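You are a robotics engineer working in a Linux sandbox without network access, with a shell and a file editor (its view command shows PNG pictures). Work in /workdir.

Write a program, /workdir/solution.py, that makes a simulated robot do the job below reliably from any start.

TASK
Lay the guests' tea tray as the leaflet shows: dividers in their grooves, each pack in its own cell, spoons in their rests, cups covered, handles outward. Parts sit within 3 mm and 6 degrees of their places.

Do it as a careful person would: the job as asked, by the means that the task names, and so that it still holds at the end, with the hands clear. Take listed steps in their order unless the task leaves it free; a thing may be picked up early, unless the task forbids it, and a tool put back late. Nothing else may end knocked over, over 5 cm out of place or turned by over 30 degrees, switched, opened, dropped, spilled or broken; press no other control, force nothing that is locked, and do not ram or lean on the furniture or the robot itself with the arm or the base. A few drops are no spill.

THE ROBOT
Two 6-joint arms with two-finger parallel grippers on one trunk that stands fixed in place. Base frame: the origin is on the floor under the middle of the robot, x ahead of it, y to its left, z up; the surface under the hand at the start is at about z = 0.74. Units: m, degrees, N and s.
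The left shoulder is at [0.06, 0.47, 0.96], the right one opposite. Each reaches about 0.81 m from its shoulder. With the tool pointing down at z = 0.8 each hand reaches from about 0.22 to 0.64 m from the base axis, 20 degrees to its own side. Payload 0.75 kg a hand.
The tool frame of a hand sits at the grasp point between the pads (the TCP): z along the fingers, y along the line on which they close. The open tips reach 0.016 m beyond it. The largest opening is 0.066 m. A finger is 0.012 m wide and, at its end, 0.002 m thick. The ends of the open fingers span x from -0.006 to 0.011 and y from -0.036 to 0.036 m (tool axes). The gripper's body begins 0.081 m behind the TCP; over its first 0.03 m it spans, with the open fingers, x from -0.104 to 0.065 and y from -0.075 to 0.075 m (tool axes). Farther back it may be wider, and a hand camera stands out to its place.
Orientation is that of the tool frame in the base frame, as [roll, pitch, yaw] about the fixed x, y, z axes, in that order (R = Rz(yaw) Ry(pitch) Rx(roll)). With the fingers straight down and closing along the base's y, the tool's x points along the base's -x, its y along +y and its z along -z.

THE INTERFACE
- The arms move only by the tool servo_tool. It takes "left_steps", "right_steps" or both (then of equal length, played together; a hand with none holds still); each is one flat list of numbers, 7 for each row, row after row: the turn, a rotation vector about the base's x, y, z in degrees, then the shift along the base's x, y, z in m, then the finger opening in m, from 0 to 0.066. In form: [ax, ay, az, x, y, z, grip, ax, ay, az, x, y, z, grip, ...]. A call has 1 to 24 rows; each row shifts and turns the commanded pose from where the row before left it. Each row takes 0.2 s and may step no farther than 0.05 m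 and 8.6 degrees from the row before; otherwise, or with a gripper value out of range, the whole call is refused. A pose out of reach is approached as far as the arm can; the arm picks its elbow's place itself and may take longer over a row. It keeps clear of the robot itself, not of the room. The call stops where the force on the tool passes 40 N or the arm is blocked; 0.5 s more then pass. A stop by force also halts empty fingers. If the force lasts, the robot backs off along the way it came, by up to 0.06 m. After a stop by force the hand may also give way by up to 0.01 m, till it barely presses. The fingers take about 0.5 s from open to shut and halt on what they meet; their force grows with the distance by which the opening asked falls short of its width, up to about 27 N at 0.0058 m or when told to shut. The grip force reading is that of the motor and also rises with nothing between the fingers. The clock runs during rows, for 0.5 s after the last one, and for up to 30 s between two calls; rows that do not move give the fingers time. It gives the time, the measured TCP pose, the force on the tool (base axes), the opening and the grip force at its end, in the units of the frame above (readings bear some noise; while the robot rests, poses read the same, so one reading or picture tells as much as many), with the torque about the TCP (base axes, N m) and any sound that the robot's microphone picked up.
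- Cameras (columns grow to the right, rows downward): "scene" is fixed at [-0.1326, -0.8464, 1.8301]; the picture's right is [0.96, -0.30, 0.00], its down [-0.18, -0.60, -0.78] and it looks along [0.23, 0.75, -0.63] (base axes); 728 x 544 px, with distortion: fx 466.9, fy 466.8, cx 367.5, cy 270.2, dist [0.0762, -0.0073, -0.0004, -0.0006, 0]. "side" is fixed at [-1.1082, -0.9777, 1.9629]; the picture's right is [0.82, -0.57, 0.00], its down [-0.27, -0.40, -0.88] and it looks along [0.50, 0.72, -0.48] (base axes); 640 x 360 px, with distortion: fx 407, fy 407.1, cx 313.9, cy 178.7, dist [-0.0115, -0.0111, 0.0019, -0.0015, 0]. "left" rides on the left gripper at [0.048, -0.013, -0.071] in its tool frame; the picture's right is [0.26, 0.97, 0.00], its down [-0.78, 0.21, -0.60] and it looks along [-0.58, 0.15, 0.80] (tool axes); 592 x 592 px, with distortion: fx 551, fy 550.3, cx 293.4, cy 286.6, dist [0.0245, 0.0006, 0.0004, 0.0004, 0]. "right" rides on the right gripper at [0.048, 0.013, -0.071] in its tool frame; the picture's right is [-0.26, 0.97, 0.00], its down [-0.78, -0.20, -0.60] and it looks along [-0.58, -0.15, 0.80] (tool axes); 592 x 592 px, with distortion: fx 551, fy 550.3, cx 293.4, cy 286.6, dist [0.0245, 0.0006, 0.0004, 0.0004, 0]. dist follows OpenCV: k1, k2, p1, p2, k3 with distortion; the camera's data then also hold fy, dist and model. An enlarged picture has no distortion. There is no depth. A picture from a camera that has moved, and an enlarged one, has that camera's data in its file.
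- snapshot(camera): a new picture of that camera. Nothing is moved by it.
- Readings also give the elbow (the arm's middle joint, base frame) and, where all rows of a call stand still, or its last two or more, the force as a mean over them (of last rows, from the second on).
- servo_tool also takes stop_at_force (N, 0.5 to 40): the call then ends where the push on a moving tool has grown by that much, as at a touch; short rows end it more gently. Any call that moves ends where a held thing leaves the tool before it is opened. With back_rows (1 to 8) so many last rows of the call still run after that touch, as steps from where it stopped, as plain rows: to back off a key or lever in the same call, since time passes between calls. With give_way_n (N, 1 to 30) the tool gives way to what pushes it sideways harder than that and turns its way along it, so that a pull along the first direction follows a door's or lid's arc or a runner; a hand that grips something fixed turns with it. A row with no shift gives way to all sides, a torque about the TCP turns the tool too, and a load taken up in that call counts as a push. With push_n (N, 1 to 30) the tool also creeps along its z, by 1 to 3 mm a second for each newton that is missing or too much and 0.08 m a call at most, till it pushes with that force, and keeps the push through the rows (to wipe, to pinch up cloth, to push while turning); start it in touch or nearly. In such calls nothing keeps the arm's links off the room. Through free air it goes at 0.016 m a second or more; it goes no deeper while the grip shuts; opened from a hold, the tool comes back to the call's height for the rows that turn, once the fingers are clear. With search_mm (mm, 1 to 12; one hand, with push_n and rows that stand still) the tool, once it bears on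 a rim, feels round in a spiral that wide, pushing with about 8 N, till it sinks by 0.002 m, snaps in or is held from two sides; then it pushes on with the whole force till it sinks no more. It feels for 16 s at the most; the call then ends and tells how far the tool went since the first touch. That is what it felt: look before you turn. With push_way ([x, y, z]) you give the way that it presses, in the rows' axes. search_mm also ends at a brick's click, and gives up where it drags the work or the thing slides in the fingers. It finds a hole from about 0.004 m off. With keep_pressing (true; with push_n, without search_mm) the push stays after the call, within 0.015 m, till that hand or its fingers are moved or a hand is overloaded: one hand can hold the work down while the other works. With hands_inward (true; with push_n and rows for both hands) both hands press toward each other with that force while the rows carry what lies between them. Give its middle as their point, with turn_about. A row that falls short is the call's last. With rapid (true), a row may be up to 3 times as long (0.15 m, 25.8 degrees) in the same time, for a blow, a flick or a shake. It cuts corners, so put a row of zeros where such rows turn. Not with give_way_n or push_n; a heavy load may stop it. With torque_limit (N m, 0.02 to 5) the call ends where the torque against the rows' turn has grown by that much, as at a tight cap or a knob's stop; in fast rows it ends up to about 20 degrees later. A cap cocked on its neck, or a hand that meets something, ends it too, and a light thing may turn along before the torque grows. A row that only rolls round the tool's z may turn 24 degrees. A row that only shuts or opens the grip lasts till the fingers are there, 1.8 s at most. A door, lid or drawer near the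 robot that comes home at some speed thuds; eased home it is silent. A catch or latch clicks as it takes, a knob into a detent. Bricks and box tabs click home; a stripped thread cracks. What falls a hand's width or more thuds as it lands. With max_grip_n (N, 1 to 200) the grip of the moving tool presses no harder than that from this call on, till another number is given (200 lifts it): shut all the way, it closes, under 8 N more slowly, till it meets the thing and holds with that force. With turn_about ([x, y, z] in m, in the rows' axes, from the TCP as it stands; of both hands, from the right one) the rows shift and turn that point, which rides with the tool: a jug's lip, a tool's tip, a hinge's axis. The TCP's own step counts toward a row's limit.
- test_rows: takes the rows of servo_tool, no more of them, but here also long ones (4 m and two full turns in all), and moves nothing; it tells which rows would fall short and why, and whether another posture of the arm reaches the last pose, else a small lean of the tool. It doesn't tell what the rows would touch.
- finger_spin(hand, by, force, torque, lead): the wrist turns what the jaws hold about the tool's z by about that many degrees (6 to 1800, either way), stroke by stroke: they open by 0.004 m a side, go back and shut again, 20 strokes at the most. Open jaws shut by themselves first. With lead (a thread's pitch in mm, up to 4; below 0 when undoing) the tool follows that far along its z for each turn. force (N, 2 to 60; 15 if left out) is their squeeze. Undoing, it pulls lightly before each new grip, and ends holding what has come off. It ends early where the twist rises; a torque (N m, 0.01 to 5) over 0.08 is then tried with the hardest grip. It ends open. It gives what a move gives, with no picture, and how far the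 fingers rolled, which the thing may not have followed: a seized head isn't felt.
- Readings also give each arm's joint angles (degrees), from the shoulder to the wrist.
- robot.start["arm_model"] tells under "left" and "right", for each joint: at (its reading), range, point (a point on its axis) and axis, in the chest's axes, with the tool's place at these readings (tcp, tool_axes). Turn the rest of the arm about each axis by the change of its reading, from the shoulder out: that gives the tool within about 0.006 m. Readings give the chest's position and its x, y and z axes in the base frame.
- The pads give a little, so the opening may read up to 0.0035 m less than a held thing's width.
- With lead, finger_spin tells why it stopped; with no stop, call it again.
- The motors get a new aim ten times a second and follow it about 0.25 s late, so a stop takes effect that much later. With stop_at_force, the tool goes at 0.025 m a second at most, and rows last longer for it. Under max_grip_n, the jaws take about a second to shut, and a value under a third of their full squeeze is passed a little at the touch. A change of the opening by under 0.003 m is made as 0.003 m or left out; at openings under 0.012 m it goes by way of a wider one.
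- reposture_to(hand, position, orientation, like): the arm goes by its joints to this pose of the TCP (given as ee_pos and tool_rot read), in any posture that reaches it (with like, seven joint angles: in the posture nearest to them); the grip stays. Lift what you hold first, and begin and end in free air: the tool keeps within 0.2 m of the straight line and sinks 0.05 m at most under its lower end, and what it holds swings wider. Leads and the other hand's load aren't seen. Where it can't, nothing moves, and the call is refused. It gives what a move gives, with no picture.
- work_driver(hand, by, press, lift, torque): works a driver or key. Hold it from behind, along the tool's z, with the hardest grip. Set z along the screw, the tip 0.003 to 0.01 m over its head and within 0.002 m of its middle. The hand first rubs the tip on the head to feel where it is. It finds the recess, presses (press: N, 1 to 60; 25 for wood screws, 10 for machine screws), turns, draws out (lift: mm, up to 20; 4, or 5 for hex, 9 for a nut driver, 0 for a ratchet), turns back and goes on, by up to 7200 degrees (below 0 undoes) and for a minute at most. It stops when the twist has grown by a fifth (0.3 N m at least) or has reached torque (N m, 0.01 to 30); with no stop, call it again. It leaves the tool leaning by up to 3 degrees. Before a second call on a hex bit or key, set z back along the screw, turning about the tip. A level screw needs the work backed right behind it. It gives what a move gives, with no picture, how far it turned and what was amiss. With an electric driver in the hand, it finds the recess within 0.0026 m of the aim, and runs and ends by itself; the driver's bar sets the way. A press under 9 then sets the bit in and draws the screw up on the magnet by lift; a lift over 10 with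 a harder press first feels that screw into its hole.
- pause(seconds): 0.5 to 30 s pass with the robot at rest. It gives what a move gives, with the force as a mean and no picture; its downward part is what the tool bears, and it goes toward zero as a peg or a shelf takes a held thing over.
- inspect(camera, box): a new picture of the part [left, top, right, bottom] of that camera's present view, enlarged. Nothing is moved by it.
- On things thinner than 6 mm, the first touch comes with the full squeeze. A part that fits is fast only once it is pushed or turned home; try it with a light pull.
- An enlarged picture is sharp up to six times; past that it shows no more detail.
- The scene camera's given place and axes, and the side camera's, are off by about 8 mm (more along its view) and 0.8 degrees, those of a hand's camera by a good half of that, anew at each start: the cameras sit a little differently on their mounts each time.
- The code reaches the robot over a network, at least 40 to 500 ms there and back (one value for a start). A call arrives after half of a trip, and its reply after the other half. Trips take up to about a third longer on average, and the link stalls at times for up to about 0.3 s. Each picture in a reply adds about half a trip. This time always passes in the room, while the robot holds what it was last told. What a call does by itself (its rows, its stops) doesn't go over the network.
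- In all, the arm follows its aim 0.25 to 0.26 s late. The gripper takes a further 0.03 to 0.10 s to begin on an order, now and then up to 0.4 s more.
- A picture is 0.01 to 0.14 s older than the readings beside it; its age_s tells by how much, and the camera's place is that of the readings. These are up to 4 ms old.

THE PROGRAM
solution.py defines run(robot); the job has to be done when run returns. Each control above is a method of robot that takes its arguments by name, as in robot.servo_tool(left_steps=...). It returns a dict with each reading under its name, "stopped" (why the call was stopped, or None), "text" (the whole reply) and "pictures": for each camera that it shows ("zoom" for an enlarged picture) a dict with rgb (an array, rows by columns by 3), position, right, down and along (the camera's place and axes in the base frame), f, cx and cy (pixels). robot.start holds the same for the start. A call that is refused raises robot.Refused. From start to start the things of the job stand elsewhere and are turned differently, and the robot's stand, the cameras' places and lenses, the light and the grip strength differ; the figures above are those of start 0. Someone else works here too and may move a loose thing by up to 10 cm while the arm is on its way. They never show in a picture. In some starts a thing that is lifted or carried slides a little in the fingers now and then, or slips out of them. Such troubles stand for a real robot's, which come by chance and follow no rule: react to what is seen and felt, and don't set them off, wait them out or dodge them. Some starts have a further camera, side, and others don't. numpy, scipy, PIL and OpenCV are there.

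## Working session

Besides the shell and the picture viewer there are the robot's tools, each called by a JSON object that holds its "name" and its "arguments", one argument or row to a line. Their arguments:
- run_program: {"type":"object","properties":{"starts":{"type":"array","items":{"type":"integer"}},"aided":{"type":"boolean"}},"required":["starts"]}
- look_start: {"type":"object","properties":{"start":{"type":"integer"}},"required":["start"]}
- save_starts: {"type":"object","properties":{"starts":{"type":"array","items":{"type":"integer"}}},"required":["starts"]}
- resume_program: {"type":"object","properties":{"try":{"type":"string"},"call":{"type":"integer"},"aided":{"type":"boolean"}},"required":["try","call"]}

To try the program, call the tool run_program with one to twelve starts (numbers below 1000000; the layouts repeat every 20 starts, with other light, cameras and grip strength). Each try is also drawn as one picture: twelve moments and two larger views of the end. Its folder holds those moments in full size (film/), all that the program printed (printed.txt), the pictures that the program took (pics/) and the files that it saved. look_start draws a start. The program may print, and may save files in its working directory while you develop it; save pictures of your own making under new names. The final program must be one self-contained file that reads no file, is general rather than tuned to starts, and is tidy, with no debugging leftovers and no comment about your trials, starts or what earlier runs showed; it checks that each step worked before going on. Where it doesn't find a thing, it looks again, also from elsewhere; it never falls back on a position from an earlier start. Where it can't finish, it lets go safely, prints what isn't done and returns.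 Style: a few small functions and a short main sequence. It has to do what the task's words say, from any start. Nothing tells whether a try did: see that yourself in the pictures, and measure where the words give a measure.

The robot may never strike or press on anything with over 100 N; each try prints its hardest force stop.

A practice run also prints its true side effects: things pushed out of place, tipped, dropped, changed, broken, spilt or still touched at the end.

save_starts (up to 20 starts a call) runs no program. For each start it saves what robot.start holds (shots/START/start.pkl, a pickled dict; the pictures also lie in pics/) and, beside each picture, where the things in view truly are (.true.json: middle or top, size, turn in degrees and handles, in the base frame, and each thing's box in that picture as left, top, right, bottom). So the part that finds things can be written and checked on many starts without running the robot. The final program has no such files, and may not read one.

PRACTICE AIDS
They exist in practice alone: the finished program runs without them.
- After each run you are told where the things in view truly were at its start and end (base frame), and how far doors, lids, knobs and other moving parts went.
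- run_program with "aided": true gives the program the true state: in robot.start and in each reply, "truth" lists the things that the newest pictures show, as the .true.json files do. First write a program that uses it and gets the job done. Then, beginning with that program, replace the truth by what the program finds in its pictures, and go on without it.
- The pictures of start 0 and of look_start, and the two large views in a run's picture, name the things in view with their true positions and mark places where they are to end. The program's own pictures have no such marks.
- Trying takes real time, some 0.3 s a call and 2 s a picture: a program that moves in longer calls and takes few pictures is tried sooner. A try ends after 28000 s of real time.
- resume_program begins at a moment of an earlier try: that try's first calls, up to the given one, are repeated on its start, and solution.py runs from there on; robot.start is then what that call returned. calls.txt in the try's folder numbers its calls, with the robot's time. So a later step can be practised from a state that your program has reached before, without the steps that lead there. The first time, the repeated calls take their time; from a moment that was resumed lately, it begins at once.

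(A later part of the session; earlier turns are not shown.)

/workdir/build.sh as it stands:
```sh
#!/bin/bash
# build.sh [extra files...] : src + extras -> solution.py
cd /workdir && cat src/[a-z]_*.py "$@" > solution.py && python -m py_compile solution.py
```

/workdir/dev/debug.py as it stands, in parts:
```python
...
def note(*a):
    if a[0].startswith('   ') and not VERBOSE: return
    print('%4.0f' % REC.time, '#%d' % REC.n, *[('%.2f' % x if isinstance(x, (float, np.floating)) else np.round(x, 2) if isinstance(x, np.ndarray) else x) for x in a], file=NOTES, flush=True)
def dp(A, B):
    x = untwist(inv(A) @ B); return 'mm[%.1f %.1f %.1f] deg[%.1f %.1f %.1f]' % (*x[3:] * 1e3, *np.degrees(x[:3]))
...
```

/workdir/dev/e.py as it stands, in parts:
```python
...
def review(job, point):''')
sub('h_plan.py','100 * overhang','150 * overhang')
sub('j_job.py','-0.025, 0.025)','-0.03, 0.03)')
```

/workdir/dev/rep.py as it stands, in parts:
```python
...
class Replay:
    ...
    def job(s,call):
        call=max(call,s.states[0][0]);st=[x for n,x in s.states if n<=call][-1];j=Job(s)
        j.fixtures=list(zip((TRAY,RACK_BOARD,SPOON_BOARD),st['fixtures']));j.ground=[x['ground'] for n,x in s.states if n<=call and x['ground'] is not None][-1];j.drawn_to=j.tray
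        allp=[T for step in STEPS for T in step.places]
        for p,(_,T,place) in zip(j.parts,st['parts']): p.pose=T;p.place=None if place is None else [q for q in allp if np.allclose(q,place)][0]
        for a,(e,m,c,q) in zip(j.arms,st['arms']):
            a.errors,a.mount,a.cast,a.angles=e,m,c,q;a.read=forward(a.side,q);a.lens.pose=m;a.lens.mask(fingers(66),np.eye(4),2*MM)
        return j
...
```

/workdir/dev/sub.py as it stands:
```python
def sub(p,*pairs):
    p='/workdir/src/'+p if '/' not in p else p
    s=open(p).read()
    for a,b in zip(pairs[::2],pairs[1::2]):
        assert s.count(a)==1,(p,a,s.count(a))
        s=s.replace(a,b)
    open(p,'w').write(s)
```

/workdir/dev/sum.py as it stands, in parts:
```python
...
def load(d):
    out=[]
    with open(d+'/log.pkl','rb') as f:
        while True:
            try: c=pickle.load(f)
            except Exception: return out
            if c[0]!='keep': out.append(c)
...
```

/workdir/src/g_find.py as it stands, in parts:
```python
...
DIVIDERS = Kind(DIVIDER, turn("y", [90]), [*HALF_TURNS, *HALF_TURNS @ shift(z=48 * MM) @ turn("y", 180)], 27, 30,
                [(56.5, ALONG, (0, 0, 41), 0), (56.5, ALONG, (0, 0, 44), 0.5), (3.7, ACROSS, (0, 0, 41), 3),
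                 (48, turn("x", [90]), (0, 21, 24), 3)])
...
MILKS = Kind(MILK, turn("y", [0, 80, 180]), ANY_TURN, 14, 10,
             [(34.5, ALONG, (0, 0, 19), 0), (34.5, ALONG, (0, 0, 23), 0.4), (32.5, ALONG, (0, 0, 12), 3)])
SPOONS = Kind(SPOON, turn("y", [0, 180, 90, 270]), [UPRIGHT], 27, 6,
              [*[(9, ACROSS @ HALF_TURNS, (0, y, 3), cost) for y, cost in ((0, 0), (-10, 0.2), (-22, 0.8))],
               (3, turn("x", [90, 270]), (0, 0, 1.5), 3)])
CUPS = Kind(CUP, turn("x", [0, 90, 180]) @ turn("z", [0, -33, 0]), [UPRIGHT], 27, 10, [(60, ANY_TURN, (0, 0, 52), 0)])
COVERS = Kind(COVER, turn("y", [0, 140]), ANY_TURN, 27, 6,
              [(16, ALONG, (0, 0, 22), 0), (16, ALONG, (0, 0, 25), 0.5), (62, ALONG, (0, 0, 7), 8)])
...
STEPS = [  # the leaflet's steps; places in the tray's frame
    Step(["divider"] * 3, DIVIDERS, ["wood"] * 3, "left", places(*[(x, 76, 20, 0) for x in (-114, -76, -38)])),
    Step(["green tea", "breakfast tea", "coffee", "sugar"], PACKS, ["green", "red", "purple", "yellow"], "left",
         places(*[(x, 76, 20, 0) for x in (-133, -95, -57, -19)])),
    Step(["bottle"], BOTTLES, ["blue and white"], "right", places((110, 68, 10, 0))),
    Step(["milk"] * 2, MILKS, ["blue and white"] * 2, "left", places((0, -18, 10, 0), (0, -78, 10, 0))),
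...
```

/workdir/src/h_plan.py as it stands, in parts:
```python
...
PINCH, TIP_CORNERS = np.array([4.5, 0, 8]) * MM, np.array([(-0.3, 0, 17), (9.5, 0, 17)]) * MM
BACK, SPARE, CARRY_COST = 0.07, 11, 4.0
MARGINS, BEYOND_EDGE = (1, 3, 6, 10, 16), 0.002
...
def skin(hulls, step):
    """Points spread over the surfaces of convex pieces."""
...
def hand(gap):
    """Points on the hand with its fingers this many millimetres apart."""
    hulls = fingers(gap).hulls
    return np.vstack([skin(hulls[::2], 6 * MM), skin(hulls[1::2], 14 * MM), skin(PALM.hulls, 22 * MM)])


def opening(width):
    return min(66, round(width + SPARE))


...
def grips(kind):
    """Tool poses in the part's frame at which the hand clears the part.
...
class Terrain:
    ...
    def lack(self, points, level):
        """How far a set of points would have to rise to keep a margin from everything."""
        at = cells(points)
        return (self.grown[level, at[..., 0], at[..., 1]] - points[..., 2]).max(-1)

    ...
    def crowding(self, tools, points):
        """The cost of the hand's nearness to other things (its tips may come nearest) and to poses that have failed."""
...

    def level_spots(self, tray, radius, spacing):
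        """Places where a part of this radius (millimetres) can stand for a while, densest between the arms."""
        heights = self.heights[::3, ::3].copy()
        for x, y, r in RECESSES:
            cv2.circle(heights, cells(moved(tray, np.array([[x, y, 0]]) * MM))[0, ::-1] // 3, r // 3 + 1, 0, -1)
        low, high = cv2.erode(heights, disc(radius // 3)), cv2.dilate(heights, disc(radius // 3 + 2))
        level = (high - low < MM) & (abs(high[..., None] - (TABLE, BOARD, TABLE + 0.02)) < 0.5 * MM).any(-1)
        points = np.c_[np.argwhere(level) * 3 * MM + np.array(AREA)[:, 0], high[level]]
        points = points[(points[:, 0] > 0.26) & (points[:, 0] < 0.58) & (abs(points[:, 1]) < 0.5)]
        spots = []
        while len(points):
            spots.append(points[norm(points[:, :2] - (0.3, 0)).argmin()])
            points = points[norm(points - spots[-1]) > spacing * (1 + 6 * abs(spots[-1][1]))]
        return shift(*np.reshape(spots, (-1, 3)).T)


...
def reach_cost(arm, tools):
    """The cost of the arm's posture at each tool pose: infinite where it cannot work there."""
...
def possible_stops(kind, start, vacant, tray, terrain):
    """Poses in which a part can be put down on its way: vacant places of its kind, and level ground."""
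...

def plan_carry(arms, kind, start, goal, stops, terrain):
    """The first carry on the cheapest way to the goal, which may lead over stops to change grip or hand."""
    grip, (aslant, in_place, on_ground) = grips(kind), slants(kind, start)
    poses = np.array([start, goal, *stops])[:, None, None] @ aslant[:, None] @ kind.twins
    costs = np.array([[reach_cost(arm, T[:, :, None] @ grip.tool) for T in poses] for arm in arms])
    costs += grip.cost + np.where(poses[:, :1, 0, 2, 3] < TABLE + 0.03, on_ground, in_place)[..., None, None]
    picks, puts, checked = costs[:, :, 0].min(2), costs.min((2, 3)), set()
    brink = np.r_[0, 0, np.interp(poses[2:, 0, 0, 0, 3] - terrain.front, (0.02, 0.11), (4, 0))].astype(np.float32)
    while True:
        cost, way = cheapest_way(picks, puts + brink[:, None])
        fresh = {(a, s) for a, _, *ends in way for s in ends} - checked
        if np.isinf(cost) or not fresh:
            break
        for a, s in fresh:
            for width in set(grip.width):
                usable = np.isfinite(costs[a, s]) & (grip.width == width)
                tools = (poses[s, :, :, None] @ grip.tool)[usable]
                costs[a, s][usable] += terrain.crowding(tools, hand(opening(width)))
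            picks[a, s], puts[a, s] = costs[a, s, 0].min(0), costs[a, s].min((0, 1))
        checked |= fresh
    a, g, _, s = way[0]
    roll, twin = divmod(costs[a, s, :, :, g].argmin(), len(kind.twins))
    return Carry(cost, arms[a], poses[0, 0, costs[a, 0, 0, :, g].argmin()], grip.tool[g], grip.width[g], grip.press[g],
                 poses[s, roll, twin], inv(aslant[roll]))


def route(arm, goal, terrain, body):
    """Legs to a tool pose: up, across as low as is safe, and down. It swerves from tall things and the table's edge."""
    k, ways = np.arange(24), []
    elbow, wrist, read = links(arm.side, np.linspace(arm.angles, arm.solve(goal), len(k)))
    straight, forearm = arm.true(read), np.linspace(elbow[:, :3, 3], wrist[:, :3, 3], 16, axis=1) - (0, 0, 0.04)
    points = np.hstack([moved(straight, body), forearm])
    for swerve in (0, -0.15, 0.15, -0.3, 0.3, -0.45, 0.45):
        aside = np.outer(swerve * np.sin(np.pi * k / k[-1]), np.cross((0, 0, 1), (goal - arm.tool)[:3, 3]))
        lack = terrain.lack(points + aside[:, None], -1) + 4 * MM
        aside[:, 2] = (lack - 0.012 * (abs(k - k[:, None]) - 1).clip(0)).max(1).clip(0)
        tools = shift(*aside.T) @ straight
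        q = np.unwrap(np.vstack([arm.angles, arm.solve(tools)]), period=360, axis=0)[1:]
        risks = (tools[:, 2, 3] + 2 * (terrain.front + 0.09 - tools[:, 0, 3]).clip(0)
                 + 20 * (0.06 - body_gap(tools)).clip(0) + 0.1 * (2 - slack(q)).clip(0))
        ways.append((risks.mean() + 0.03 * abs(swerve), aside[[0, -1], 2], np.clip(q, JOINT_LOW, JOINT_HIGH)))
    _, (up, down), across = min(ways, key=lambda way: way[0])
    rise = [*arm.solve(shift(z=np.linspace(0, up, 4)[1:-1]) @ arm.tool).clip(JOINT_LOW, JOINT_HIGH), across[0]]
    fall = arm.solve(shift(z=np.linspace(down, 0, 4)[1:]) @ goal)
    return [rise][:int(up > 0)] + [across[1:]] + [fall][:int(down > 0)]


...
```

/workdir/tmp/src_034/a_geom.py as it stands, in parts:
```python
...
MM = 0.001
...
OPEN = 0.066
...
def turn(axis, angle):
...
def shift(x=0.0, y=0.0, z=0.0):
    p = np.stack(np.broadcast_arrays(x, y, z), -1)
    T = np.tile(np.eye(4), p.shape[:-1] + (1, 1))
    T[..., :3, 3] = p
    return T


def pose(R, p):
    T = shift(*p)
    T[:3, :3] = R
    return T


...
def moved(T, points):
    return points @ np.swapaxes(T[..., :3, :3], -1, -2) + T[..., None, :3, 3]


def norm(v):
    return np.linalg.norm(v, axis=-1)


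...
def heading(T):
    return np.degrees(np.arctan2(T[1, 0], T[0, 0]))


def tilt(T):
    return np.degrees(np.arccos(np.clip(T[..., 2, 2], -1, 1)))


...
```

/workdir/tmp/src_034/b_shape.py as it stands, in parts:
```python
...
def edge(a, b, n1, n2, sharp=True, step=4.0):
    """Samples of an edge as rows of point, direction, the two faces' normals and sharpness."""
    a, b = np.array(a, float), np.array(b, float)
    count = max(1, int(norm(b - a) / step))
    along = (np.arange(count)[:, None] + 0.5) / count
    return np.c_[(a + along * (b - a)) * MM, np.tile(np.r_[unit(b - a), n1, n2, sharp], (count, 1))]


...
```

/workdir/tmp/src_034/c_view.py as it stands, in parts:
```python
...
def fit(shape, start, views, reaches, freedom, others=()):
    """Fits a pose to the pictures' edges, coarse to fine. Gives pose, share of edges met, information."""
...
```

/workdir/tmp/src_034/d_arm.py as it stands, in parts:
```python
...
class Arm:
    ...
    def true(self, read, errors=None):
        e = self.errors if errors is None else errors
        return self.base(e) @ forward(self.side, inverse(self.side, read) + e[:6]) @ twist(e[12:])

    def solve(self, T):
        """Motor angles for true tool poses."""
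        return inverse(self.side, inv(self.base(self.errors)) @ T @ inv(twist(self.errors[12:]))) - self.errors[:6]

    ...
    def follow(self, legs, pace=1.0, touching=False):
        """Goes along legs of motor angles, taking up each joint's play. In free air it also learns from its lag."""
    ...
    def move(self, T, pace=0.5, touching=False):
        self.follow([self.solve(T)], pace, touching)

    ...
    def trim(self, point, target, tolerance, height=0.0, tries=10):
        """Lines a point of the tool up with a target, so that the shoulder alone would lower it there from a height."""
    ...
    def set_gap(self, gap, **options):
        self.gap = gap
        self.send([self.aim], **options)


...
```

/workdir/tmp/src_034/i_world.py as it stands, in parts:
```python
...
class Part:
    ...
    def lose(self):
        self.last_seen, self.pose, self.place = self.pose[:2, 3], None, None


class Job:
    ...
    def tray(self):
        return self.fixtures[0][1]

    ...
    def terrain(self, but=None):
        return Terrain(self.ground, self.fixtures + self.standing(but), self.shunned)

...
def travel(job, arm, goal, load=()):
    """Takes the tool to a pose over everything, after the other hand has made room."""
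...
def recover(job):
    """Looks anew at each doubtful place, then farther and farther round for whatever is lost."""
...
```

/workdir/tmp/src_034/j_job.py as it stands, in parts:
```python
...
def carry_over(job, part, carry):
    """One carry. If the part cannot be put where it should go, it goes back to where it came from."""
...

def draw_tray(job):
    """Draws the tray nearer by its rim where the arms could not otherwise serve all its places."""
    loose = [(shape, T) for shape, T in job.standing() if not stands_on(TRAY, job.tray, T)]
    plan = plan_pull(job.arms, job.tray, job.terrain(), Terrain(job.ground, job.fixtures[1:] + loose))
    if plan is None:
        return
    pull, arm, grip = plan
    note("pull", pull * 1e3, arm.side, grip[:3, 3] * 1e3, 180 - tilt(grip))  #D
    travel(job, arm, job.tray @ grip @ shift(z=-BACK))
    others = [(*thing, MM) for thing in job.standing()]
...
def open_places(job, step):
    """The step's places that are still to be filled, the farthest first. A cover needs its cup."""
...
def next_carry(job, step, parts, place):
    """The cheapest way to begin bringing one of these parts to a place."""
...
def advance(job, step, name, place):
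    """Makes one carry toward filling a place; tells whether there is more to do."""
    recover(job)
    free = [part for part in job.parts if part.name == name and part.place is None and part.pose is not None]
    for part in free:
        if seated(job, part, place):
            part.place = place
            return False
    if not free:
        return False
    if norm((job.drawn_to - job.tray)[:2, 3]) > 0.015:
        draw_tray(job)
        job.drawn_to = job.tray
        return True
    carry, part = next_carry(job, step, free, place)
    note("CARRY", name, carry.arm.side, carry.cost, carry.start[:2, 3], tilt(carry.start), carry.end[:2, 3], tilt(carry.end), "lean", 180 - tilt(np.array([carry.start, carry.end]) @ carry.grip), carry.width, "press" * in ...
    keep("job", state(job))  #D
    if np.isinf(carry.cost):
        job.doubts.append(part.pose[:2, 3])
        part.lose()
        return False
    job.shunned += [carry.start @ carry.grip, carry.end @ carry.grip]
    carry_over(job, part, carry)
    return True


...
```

```bash
cd /workdir/dev && python - <<'E'
from sub import sub
sub('h_plan.py',
'''def plan_carry(arms, kind, start, goal, stops, terrain):
''','''def with_crowding(costs, tools, grip, terrain):
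    """The costs of some grips with the open hand's nearness to other things added."""
    costs = costs.copy()
    for width in set(grip.width):
        usable = np.isfinite(costs) & (grip.width == width)
        costs[usable] += terrain.crowding(tools[usable], hand(opening(width)))
    return costs


def plan_carry(arms, kind, start, goal, stops, terrain):
''',
'''            for width in set(grip.width):
                usable = np.isfinite(costs[a, s]) & (grip.width == width)
                tools = (poses[s, :, :, None] @ grip.tool)[usable]
                costs[a, s][usable] += terrain.crowding(tools, hand(opening(width)))
''','''            costs[a, s] = with_crowding(costs[a, s], poses[s, :, :, None] @ grip.tool, grip, terrain)
''',
'''    brink = np.r_[0, 0, np.interp(poses[2:, 0, 0, 0, 3] - terrain.front, (0.02, 0.11), (4, 0))].astype(np.float32)
''','''    brink = np.r_[0, 0, terrain.brink(poses[2:, 0, 0])].astype(np.float32)
''',
'''    def level_spots(self, tray, radius, spacing):
''','''    def brink(self, poses):
        """The cost of being near the table's front edge."""
        return np.interp(poses[..., 0, 3] - self.front, (0.02, 0.11), (4, 0))

    def level_spots(self, tray, radius, spacing):
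''',
'''def route(arm, goal, terrain, body):
''','''def plan_drag(arms, kind, start, terrain):
    """The shift, the arm and the tool pose with which the shut fingertips drag a part to where more grips fit."""
    points, grip, plans = moved(start, skin(kind.shape.hulls, 4 * MM)), grips(kind), [(np.inf, None)]
    top = points[(points[:, 2] - norm((points - moved(start, kind.middle[None]))[:, :2])).argmax()]
    yaws, leans, rolls = np.array(list(itertools.product(range(0, 360, 45), range(0, 46, 15), range(0, 360, 45)))).T
    tools = shift(*top) @ turn("z", yaws) @ turn("y", 180 + leans) @ turn("z", rolls) @ shift(*-TIP)
    for angle, length in itertools.product(range(0, 360, 30), (0.025, 0.05)):
        pull = length * turn("z", angle)[:3, 0]
        if terrain.lack(points + np.linspace(pull / 3, pull, 6)[:, None], 0).max() < 3.5 * MM:
            ends = np.array([tools, shift(*pull) @ tools])
            costs = np.array([reach_cost(arm, ends).sum(0) for arm in arms])
            costs += sum(terrain.crowding(T, hand(0)) for T in ends)
            after = shift(*pull) @ start @ kind.twins[:, None] @ grip.tool
            later = with_crowding(np.minimum(*[reach_cost(arm, after) for arm in arms]) + grip.cost, after, grip, terrain)
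            total = costs.min() / 3 - 3 * np.log(np.exp(-later / 3).sum() + 1e-9) + terrain.brink(shift(*pull) @ start)
            a, k = np.unravel_index(costs.argmin(), costs.shape)
            plans.append((total, (pull, arms[a], tools[k])))
    return min(plans, key=lambda plan: plan[0])[1]


def route(arm, goal, terrain, body):
''',
'''BACK, SPARE, CARRY_COST''','''TIP = TIP_CORNERS.mean(0)
BACK, SPARE, CARRY_COST''')
sub('j_job.py',
'''def draw_tray(job):
''','''def drag(job, part):
    """Drags a part that no grip fits into the open; tells whether it could. The part is looked for anew."""
    plan = plan_drag(job.arms, part.kind, part.pose, job.terrain(part))
    if plan is not None:
        pull, arm, tool = plan
        note("DRAG", part.name, arm.side, pull * 1e3, part.pose[:3, 3] * 1e3, 180 - tilt(tool))  #D
        travel(job, arm, tool @ shift(z=-BACK))
        arm.set_gap(0)
        try:
            arm.move(shift(z=8 * MM) @ tool)
            arm.trim(TIP, moved(tool, TIP[None])[0], MM, 8 * MM, 4)
            arm.follow([arm.solve(shift(z=-3 * MM) @ tool)], 0.25, touching=True)
            note("  pressed", dp(tool, arm.tool), arm.force)  #D
            arm.follow([arm.solve(shift(*np.linspace(0 * pull, pull, 4).T) @ shift(z=-3 * MM) @ tool)], 0.2, touching=True)
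            note("  dragged", dp(shift(*pull) @ tool, arm.tool), arm.force)  #D
        finally:
            arm.move(arm.tool @ shift(z=-BACK))
            arm.set_gap(OPEN)
    job.doubts.append(part.pose[:2, 3])
    part.lose()
    return plan is not None


def draw_tray(job):
''',
'''        job.doubts.append(part.pose[:2, 3])
        part.lose()
        return False
    job.shunned''','''        return drag(job, part)
    job.shunned''')
E
cat > y4.py <<'E'
from rep import *
for name in sys.argv[1:]:
    R=None
    for d,call,k,T in pickle.load(open(f'/workdir/tmp/inf_{name}.pkl','rb')):
        R=R if R and R.run==d else Replay(d);j=R.job(call);part=j.parts[k];part.pose=T;step=[s for s in STEPS if name in s.names][0];line=f'{name} {d[-7:]} {(T[:3,3]*1e3).round()} {tilt(T):.0f}:'
        for _ in range(3):
            c,_=next_carry(j,step,[part],[p for n,p in open_places(j,step) if n==name][0]);line+=' %.1f'%c.cost
            if np.isfinite(c.cost): break
            t=time.time();p=plan_drag(j.arms,part.kind,part.pose,j.terrain(part))
            if p is None: line+=' none';break
            line+=f' drag {p[1].side} {(p[0][:2]*1e3).round()} lean {180-tilt(p[2]):.0f} {time.time()-t:.0f}s';part.pose=shift(*p[0])@part.pose
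        print(line,flush=True)
E
export OMP_NUM_THREADS=1 OPENBLAS_NUM_THREADS=1; (timeout 560 python y2.py spoon 5 > ../tmp/y2a.txt 2>&1 &);  timeout 500 python y4.py divider milk | grep drag; cat ../tmp/y2a.txt
```

```text
divider start45 [375. 279. 742.] 90: inf drag left [ 22. -13.] lean 0 1s inf drag left [50.  0.] lean 0 1s inf drag left [50.  0.] lean 0 1s
divider start45 [432. 321. 750.] 90: inf drag left [ -0. -50.] lean 0 1s inf drag left [ 25. -43.] lean 0 2s inf drag left [25.  0.] lean 0 1s
divider start48 [560. 342. 750.] 90: inf drag left [ -0. -25.] lean 0 0s 11.2
milk start43 [372.  68. 774.] 80: inf drag left [43. 25.] lean 15 2s 10.8
milk start43 [418. 260. 767.] 180: inf drag left [50.  0.] lean 0 1s inf drag left [25.  0.] lean 0 1s 41.4
```

```bash
cd /workdir/dev && cat > y5.py <<'E'
from rep import *
name='divider'
for d,call,k,T in pickle.load(open(f'/workdir/tmp/inf_{name}.pkl','rb'))[1:3]:
    R=Replay(d);j=R.job(call);part=j.parts[k];part.pose=T;step=STEPS[0];g=grips(DIVIDERS);ter=j.terrain(part)
    print(d,call,j.tray[:2,3],heading(j.tray),[p[0,3] for n,p in open_places(j,step)])
    for place in step.places:
      for arm in j.arms:
        tools=j.tray@place@DIVIDERS.twins[:,None]@g.tool;c=reach_cost(arm,tools)+g.cost;c2=with_crowding(c,tools,g,ter);lean=180-tilt(tools)
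        for w in set(g.width):
            print(place[0,3],arm.side,w,'reach',sorted(set(lean[np.isfinite(c)&(g.width==w)].round().astype(int).tolist())),'free',sorted(set(lean[np.isfinite(c2)&(g.width==w)].round().astype(int).tolist())))
E
python y5.py | grep -v 'reach \[\]'; cat ../tmp/y2a.txt
```

```text
/workdir/runs/033_start45 126 [0.421 0.06 ] -9.600756680485686 [np.float64(-0.114)]
-0.114 left 56.5 reach [0, 4, 8, 12, 16, 20, 24, 28, 32, 36, 40, 44, 48] free [0, 8, 16, 24, 32, 40, 48]
-0.114 left 3.7 reach [0, 4, 8, 12, 16, 20, 24, 28, 32, 36, 40, 44, 48, 52, 56, 60] free [0, 8, 16, 24, 32, 40, 48, 56]
-0.114 right 3.7 reach [24, 28, 32, 36, 40, 44, 48, 52, 56] free [24, 32, 40, 48, 56]
-0.076 left 56.5 reach [0, 4, 8, 12, 16, 20, 24, 28, 32, 36, 40, 44, 48, 52, 56] free [0, 8, 16, 24, 32, 40, 48, 56]
-0.076 left 3.7 reach [0, 4, 8, 12, 16, 20, 24, 28, 32, 36, 40, 44, 48, 52, 56, 60] free [0, 8, 16, 24, 32, 40, 48, 56]
-0.076 right 3.7 reach [32, 36, 40, 44, 48, 52, 56, 60] free [32, 40, 48, 56]
-0.038 left 56.5 reach [0, 4, 8, 12, 16, 20, 24, 28, 32, 36, 40, 44, 48, 52, 56, 60] free [0, 8, 16, 24, 32, 40, 48, 56]
-0.038 left 3.7 reach [0, 4, 8, 12, 16, 20, 24, 28, 32, 36, 40, 44, 48, 52, 56, 60] free [0, 8, 16, 24, 32, 40, 48, 56]
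-0.038 right 3.7 reach [32, 36, 40, 44, 48, 52, 56, 60] free [32, 40, 48, 56]
/workdir/runs/033_start45 126 [0.421 0.06 ] -9.600756680485686 [np.float64(-0.114)]
-0.114 left 56.5 reach [0, 4, 8, 12, 16, 20, 24, 28, 32, 36, 40, 44, 48] free [0, 8, 16, 24, 32, 40, 48]
-0.114 left 3.7 reach [0, 4, 8, 12, 16, 20, 24, 28, 32, 36, 40, 44, 48, 52, 56, 60] free [0, 8, 16, 24, 32, 40, 48, 56]
-0.114 right 3.7 reach [24, 28, 32, 36, 40, 44, 48, 52, 56] free [24, 32, 40, 48, 56]
-0.076 left 56.5 reach [0, 4, 8, 12, 16, 20, 24, 28, 32, 36, 40, 44, 48, 52, 56] free [0, 8, 16, 24, 32, 40, 48, 56]
-0.076 left 3.7 reach [0, 4, 8, 12, 16, 20, 24, 28, 32, 36, 40, 44, 48, 52, 56, 60] free [0, 8, 16, 24, 32, 40, 48, 56]
-0.076 right 3.7 reach [32, 36, 40, 44, 48, 52, 56, 60] free [32, 40, 48, 56]
-0.038 left 56.5 reach [0, 4, 8, 12, 16, 20, 24, 28, 32, 36, 40, 44, 48, 52, 56, 60] free [0, 8, 16, 24, 32, 40, 48, 56]
-0.038 left 3.7 reach [0, 4, 8, 12, 16, 20, 24, 28, 32, 36, 40, 44, 48, 52, 56, 60] free [0, 8, 16, 24, 32, 40, 48, 56]
-0.038 right 3.7 reach [32, 36, 40, 44, 48, 52, 56, 60] free [32, 40, 48, 56]
```

```bash
cd /workdir/dev && cat > y5.py <<'E'
from rep import *
name='divider'
for d,call,k,T in pickle.load(open(f'/workdir/tmp/inf_{name}.pkl','rb'))[1:2]:
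    R=Replay(d);j=R.job(call);part=j.parts[k];part.pose=T;step=STEPS[0];g=grips(DIVIDERS);ter=j.terrain(part);arm=j.arms[0]
    place=open_places(j,step)[0][1]
    tools=j.tray@place@DIVIDERS.twins[:,None]@g.tool;c=with_crowding(reach_cost(arm,tools)+g.cost,tools,g,ter);c0=reach_cost(arm,tools)
    stops=np.array(possible_stops(DIVIDERS,T,[],j.tray,ter));print(len(stops))
    t2=stops[:,None,None]@DIVIDERS.twins[:,None]@g.tool;r2=reach_cost(arm,t2)
    for i in np.where((g.press>0)&(g.width>50))[0]:
        if np.isfinite(r2[...,i]).any(): print(i,'pick lean %.0f'%(180-tilt(t2[0,:,i])).min(),'put lean %.0f'%(180-tilt(tools[:,i])).min(),'put',c0[:,i].min(),c[:,i].min(),'pick',r2[...,i].min(),(r2[...,i].ravel()+ter.crowding(t2[...,i,:,:].reshape(-1,4,4),hand(66))).min(), g.tool[i][:3,0].round(2))
E
python y5.py; cat ../tmp/y2a.txt
```

```text
98
6 pick lean 46 put lean 44 put 2.6252334 inf pick 2.8065863 4.103105974197388 [ 0.72  0.   -0.69]
8 pick lean 38 put lean 52 put inf inf pick 1.8093188 2.1093187808990477 [ 0.62  0.   -0.79]
10 pick lean 30 put lean 60 put inf inf pick 1.1692393 2.0848511934280394 [ 0.5   0.   -0.87]
12 pick lean 22 put lean 68 put inf inf pick 0.7285081 1.0285081148147583 [ 0.37  0.   -0.93]
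14 pick lean 14 put lean 76 put inf inf pick 0.48803446 0.7880344569683075 [ 0.24  0.   -0.97]
16 pick lean 6 put lean 84 put inf inf pick 0.3339807 0.6339807093143464 [ 0.1   0.   -0.99]
18 pick lean 2 put lean 88 put inf inf pick 0.2180517 0.5263936251401902 [-0.03  0.   -1.  ]
20 pick lean 10 put lean 80 put inf inf pick 0.28859466 0.627150970697403 [-0.17  0.   -0.98]
22 pick lean 18 put lean 72 put inf inf pick 0.48190045 0.8635102391242981 [-0.31  0.   -0.95]
24 pick lean 26 put lean 64 put inf inf pick 0.79711884 1.1630706667900086 [-0.44  0.   -0.9 ]
26 pick lean 34 put lean 56 put inf inf pick 1.2283932 1.5942854166030884 [-0.56  0.   -0.83]
28 pick lean 42 put lean 48 put inf inf pick 1.7826362 2.527839708328247 [-0.67  0.   -0.74]
63 pick lean 46 put lean 44 put 2.6431513 inf pick 2.8053024 4.106134128570557 [ 0.72  0.   -0.69]
65 pick lean 38 put lean 52 put inf inf pick 1.7902715 2.6128421306610106 [ 0.62  0.   -0.79]
67 pick lean 30 put lean 60 put inf inf pick 1.1763457 2.084180164337158 [ 0.5   0.   -0.87]
69 pick lean 22 put lean 68 put inf inf pick 0.7222955 1.0222955226898194 [ 0.37  0.   -0.93]
71 pick lean 14 put lean 76 put inf inf pick 0.48750845 0.7875084459781647 [ 0.24  0.   -0.97]
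73 pick lean 6 put lean 84 put inf inf pick 0.3296881 0.6428517282009125 [ 0.1   0.   -0.99]
75 pick lean 2 put lean 88 put inf inf pick 0.22029561 0.5283089607954026 [-0.03  0.   -1.  ]
77 pick lean 10 put lean 80 put inf inf pick 0.2867012 0.6298302292823792 [-0.17  0.   -0.98]
79 pick lean 18 put lean 72 put inf inf pick 0.48322845 0.8602167248725892 [-0.31  0.   -0.95]
81 pick lean 26 put lean 64 put inf inf pick 0.79893565 1.1625043630599976 [-0.44  0.   -0.9 ]
83 pick lean 34 put lean 56 put inf inf pick 1.231056 1.5938048839569092 [-0.56  0.   -0.83]
85 pick lean 42 put lean 48 put inf inf pick 1.786871 2.5197473049163817 [-0.67  0.   -0.74]
start48 rest 0 [432. -69. 761.] in tray [94. 31. 21.] 101
```

```bash
cd /workdir/dev && export OMP_NUM_THREADS=1 OPENBLAS_NUM_THREADS=1; timeout 570 python y2.py cover 3; cat ../tmp/y2a.txt
```

```text
start45 rest 0 [558.  53. 760.] in tray [134.  18.  20.] -58
cover 30 inf 1 >20 13 median 5.646296
start48 rest 0 [432. -69. 761.] in tray [94. 31. 21.] 101
start69 rest 1 [ 472. -241.  752.] in tray [-45. 326.  12.] -78
spoon 50 inf 2 >20 26 median 25.3909
```

```bash
cd /workdir/dev && export OMP_NUM_THREADS=1 OPENBLAS_NUM_THREADS=1; timeout 500 python y4.py spoon cover; cat > stage.py <<'E'


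# dev only: leaves parts in awkward poses, and has each fallen-looking one dragged once
_take_stock, _next_carry = take_stock, next_carry
def bring(job, part, rest, yaws=range(0, 360, 30)):
    kind = part.kind
    for _ in range(3):
        if abs(tilt(part.pose) - tilt(rest)) < 15: return True
        ter = job.terrain(part); spots = ter.level_spots(job.tray, 26, 0.03)
        spots = spots[(spots[:, 0, 3] > ter.front + 0.09) & (abs(spots[:, 1, 3] - part.pose[1, 3]) < 0.2)]
        goals = (spots[:, None] @ turn('z', yaws) @ rest).reshape(-1, 4, 4)
        goals = goals[ter.lack(moved(goals, skin(kind.shape.hulls, 8 * MM)), 3) < 11.5 * MM]
        goals = goals[np.random.default_rng(0).permutation(len(goals))[:14]]
        stops = possible_stops(kind, part.pose @ turn('x', 90) if tilt(part.pose) < 45 else part.pose, [], job.tray, ter)[::5] if tilt(rest) > 100 else []
        plans = [plan_carry(job.arms, kind, part.pose, G, stops, ter) for G in goals]
        c = min(plans, key=lambda c: c.cost) if plans else None
        note('STAGE', part.name, len(goals), c and c.cost, c and tilt(c.end))
        if c is None or np.isinf(c.cost): return False
        try: carry_over(job, part, c)
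        except Trouble as t:
            note('STAGE trouble', t); job.doubts += [T[:2, 3] for T in t.poses]; recover(job)
            if part.pose is None: return False
    return abs(tilt(part.pose) - tilt(rest)) < 15
def take_stock(job):
    _take_stock(job)
    first = lambda kind: max([p for p in job.parts if p.kind is kind and p.pose is not None], key=lambda p: tilt(p.pose) - 10 * p.pose[0, 3])
    mode = int(abs(job.tray[0, 3]) * 1e6) % 2
    for kind, rest, dragged in ((MILKS, 2, mode), (DIVIDERS, 0, 1), (SPOONS, 0, 1), (COVERS, 0, 1), (CUPS, 2, 0))[:4 + (not mode)]:
        part = first(kind)
        ok = bring(job, part, kind.rests[rest]) if kind is not SPOONS else None
        if kind is SPOONS:
            ter = job.terrain(part); S = possible_stops(kind, part.pose, [], job.tray, ter)
            c = min((plan_carry(job.arms, kind, part.pose, G, [], ter) for G in S[::4] if G[0, 3] > ter.front + 0.08), key=lambda c: c.cost)
            try: carry_over(job, part, c); ok = True
            except Trouble as t: job.doubts += [T[:2, 3] for T in t.poses]
        note('STAGED', part.name, ok)
        if ok and dragged: drag(job, part)
        elif part.pose is not None: job.doubts.append(part.pose[:2, 3]); part.lose()
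        recover(job)
CAP = 2500
E
cd .. && ./build.sh dev/debug.py dev/stage.py && python - <<'E'
import glob,json
for n in range(20):
    seen={}
    for f in glob.glob(f'/workdir/shots/{n}/pics/*.true.json'):
        d=json.load(open(f));d=d['things'] if isinstance(d,dict) else d
        for t in d: seen[t['name'],tuple(t['centre'])]=t
    print(n,[(t['name'][:5],t.get('tilt')) for t in seen.values() if t.get('tilt',0)>20])
E
```

```text
spoon start48 [432. -69. 761.] 0: inf drag left [-25.   0.] lean 30 0s 12.9
spoon start69 [ 472. -241.  752.] 180: inf drag right [50.  0.] lean 15 0s 33.9
cover start45 [558.  53. 760.] 0: inf none
0 []
1 [('coffe', 90), ('sugar', 90), ('milk ', 81)]
2 [('milk ', 81)]
3 [('milk ', 81)]
4 []
5 [('milk ', 81)]
6 []
7 []
8 []
9 []
10 [('green', 90)]
11 [('milk ', 21)]
12 [('break', 90)]
13 [('break', 90), ('milk ', 22)]
14 []
15 [('milk ', 22)]
16 [('milk ', 81)]
17 []
18 [('break', 90), ('milk ', 81)]
19 []
```

{"name": "run_program", "arguments": {
  "starts": [61,62,56,78],
  "aided": true
}}

```text
start 61: the program ran to its end; ended at 1712 s after 978 calls; force stops 0; side effects: welcome shower was pushed out of place; welcome sewing was pushed out of place; picture: runs/035_start61/film.png
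truly, at the start (base frame, m): tea tray middle [0.414, 0.092, 0.765], turned -90.0 degrees; divider middle [0.458, 0.477, 0.772], turned -90.0 degrees; divider middle [0.458, 0.402, 0.772], turned -90.0 degrees; divider middle [0.458, 0.327, 0.772], turned -90.0 degrees; green tea pack middle [0.563, 0.37, 0.781], turned -90.0 degrees; breakfast tea pack middle [0.556, 0.452, 0.781], turned -166.0 degrees; coffee pack middle [0.651, 0.257, 0.756], turned -101.0 degrees; sugar pack middle [0.665, 0.416, 0.756], turned 161.0 degrees; tea cup middle [0.616, -0.168, 0.781], turned 19.0 degrees; cup cover middle [0.457, -0.308, 0.762], turned -115.0 degrees; milk portion middle [0.391, 0.483, 0.762], turned -4.0 degrees; coffee spoon middle [0.386, -0.147, 0.761], turned -91.0 degrees; tea cup middle [0.568, -0.288, 0.781], turned -91.0 degrees; cup cover middle [0.347, -0.308, 0.762], turned -115.0 degrees; milk portion middle [0.277, 0.387, 0.756], turned 83.0 degrees; coffee spoon middle [0.385, -0.202, 0.761], turned -91.0 degrees
truly, at the end (base frame, m): tea tray middle [0.386, 0.06, 0.765], turned -91.0 degrees; divider middle [0.464, 0.173, 0.784], turned -91.0 degrees; divider middle [0.463, 0.135, 0.784], turned 89.0 degrees; divider middle [0.463, 0.097, 0.784], turned -91.0 degrees; green tea pack middle [0.463, 0.193, 0.793], turned 89.0 degrees; breakfast tea pack middle [0.462, 0.155, 0.793], turned -90.0 degrees; coffee pack middle [0.462, 0.117, 0.793], turned -91.0 degrees; sugar pack middle [0.463, 0.079, 0.793], turned 89.0 degrees; tea cup middle [0.347, 0.18, 0.783], turned 89.0 degrees; cup cover middle [0.346, -0.048, 0.824], turned -86.0 degrees; milk portion middle [0.368, 0.06, 0.764], turned -138.0 degrees; coffee spoon middle [0.34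, 0.011, 0.773], turned -91.0 degrees; tea cup middle [0.344, -0.059, 0.783], turned -91.0 degrees; cup cover middle [0.346, 0.169, 0.824], turned 97.0 degrees; milk portion middle [0.309, 0.06, 0.764], turned -9.0 degrees; coffee spoon middle [0.341, 0.11, 0.773], turned -90.0 degrees
cpu 224 s, 288 MB

start 62: the program ran to its end; ended at 1876 s after 1000 calls; force stops 0; side effects: none; picture: runs/035_start62/film.png
truly, at the start (base frame, m): tea tray middle [0.47, 0.125, 0.765], turned -97.0 degrees; divider middle [0.459, 0.53, 0.772], turned -90.0 degrees; divider middle [0.459, 0.455, 0.772], turned -90.0 degrees; divider middle [0.459, 0.38, 0.772], turned -90.0 degrees; green tea pack middle [0.564, 0.423, 0.781], turned -90.0 degrees; breakfast tea pack middle [0.564, 0.551, 0.781], turned -90.0 degrees; coffee pack middle [0.594, 0.367, 0.781], turned -59.0 degrees; sugar pack middle [0.564, 0.487, 0.781], turned -90.0 degrees; tea cup middle [0.569, -0.124, 0.781], turned -90.0 degrees; cup cover middle [0.508, -0.265, 0.762], turned -94.0 degrees; milk portion middle [0.318, 0.393, 0.762], turned -128.0 degrees; coffee spoon middle [0.384, -0.105, 0.761], turned -90.0 degrees; tea cup middle [0.615, -0.307, 0.781], turned 163.0 degrees; cup cover middle [0.328, -0.274, 0.762], turned -76.0 degrees; milk portion middle [0.338, 0.605, 0.756], turned 178.0 degrees; coffee spoon middle [0.384, -0.16, 0.761], turned -90.0 degrees
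truly, at the end (base frame, m): tea tray middle [0.426, 0.116, 0.765], turned -95.0 degrees; divider middle [0.512, 0.223, 0.784], turned -96.0 degrees; divider middle [0.508, 0.185, 0.784], turned -95.0 degrees; divider middle [0.505, 0.147, 0.784], turned -95.0 degrees; green tea pack middle [0.513, 0.241, 0.793], turned -96.0 degrees; breakfast tea pack middle [0.51, 0.204, 0.793], turned 83.0 degrees; coffee pack middle [0.506, 0.166, 0.793], turned -96.0 degrees; sugar pack middle [0.503, 0.127, 0.793], turned 85.0 degrees; tea cup middle [0.399, 0.237, 0.783], turned 78.0 degrees; cup cover middle [0.396, 0.226, 0.824], turned -37.0 degrees; milk portion middle [0.409, 0.118, 0.764], turned 153.0 degrees; coffee spoon middle [0.376, 0.07, 0.773], turned -94.0 degrees; tea cup middle [0.377, 0.001, 0.783], turned -89.0 degrees; cup cover middle [0.377, 0.012, 0.824], turned -49.0 degrees; milk portion middle [0.348, 0.122, 0.764], turned 166.0 degrees; coffee spoon middle [0.384, 0.171, 0.773], turned -95.0 degrees
cpu 223 s, 281 MB

start 56: the program ran to its end; ended at 1387 s after 849 calls; force stops 0; side effects: none; picture: runs/035_start56/film.png
truly, at the start (base frame, m): tea tray middle [0.459, 0.083, 0.765], turned -88.0 degrees; divider middle [0.459, 0.48, 0.772], turned -90.0 degrees; divider middle [0.459, 0.405, 0.772], turned -90.0 degrees; divider middle [0.459, 0.33, 0.772], turned -90.0 degrees; green tea pack middle [0.574, 0.374, 0.781], turned -144.0 degrees; breakfast tea pack middle [0.564, 0.501, 0.781], turned -90.0 degrees; coffee pack middle [0.603, 0.301, 0.781], turned 135.0 degrees; sugar pack middle [0.564, 0.437, 0.781], turned -90.0 degrees; tea cup middle [0.577, -0.199, 0.781], turned -85.0 degrees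; cup cover middle [0.455, -0.309, 0.762], turned -88.0 degrees; milk portion middle [0.317, 0.462, 0.762], turned 179.0 degrees; coffee spoon middle [0.36, -0.152, 0.761], turned -88.0 degrees; tea cup middle [0.561, -0.359, 0.781], turned -133.0 degrees; cup cover middle [0.323, -0.293, 0.762], turned -124.0 degrees; milk portion middle [0.28, 0.316, 0.756], turned -88.0 degrees; coffee spoon middle [0.362, -0.207, 0.761], turned -88.0 degrees
truly, at the end (base frame, m): tea tray middle [0.369, 0.058, 0.765], turned -85.0 degrees; divider middle [0.438, 0.14, 0.784], turned -84.0 degrees; divider middle [0.441, 0.102, 0.784], turned -85.0 degrees; divider middle [0.434, 0.179, 0.784], turned 95.0 degrees; green tea pack middle [0.432, 0.197, 0.793], turned 95.0 degrees; breakfast tea pack middle [0.434, 0.161, 0.793], turned -85.0 degrees; coffee pack middle [0.439, 0.121, 0.793], turned 97.0 degrees; sugar pack middle [0.443, 0.083, 0.793], turned -86.0 degrees; tea cup middle [0.34, -0.065, 0.783], turned -83.0 degrees; cup cover middle [0.319, 0.161, 0.824], turned 38.0 degrees; milk portion middle [0.349, 0.057, 0.764], turned 108.0 degrees; coffee spoon middle [0.329, 0.005, 0.773], turned -85.0 degrees; tea cup middle [0.318, 0.173, 0.783], turned 91.0 degrees; cup cover middle [0.34, -0.053, 0.824], turned -92.0 degrees; milk portion middle [0.292, 0.049, 0.764], turned -5.0 degrees; coffee spoon middle [0.318, 0.102, 0.773], turned -85.0 degrees
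cpu 208 s, 285 MB

start 78: the program ran to its end; ended at 1819 s after 1056 calls; force stops 0; side effects: none; picture: runs/035_start78/film.png
truly, at the start (base frame, m): tea tray middle [0.457, 0.02, 0.765], turned -86.0 degrees; divider middle [0.459, 0.43, 0.772], turned -90.0 degrees; divider middle [0.459, 0.355, 0.772], turned -90.0 degrees; divider middle [0.459, 0.28, 0.772], turned -90.0 degrees; green tea pack middle [0.564, 0.323, 0.781], turned -90.0 degrees; breakfast tea pack middle [0.619, 0.518, 0.756], turned 52.0 degrees; coffee pack middle [0.582, 0.25, 0.781], turned 171.0 degrees; sugar pack middle [0.59, 0.415, 0.781], turned -66.0 degrees; tea cup middle [0.569, -0.224, 0.781], turned -90.0 degrees; cup cover middle [0.474, -0.365, 0.762], turned -90.0 degrees; milk portion middle [0.31, 0.444, 0.762], turned -22.0 degrees; coffee spoon middle [0.384, -0.205, 0.761], turned -90.0 degrees; tea cup middle [0.59, -0.357, 0.781], turned -162.0 degrees; cup cover middle [0.37, -0.422, 0.761], turned 79.0 degrees; milk portion middle [0.277, 0.248, 0.756], turned -49.0 degrees; coffee spoon middle [0.384, -0.26, 0.761], turned -90.0 degrees
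truly, at the end (base frame, m): tea tray middle [0.408, 0.021, 0.765], turned -84.0 degrees; divider middle [0.472, 0.142, 0.784], turned -84.0 degrees; divider middle [0.476, 0.104, 0.784], turned -84.0 degrees; divider middle [0.48, 0.066, 0.784], turned -84.0 degrees; green tea pack middle [0.469, 0.16, 0.793], turned -84.0 degrees; breakfast tea pack middle [0.473, 0.124, 0.793], turned 96.0 degrees; coffee pack middle [0.477, 0.085, 0.793], turned 95.0 degrees; sugar pack middle [0.483, 0.047, 0.793], turned -84.0 degrees; tea cup middle [0.35, 0.132, 0.783], turned 134.0 degrees; cup cover middle [0.38, -0.093, 0.824], turned -55.0 degrees; milk portion middle [0.332, 0.012, 0.764], turned -121.0 degrees; coffee spoon middle [0.358, 0.067, 0.773], turned -83.0 degrees; tea cup middle [0.379, -0.103, 0.783], turned -84.0 degrees; cup cover middle [0.357, 0.125, 0.824], turned 165.0 degrees; milk portion middle [0.391, 0.02, 0.764], turned 123.0 degrees; coffee spoon middle [0.367, -0.033, 0.773], turned -85.0 degrees
cpu 333 s, 378 MB
```

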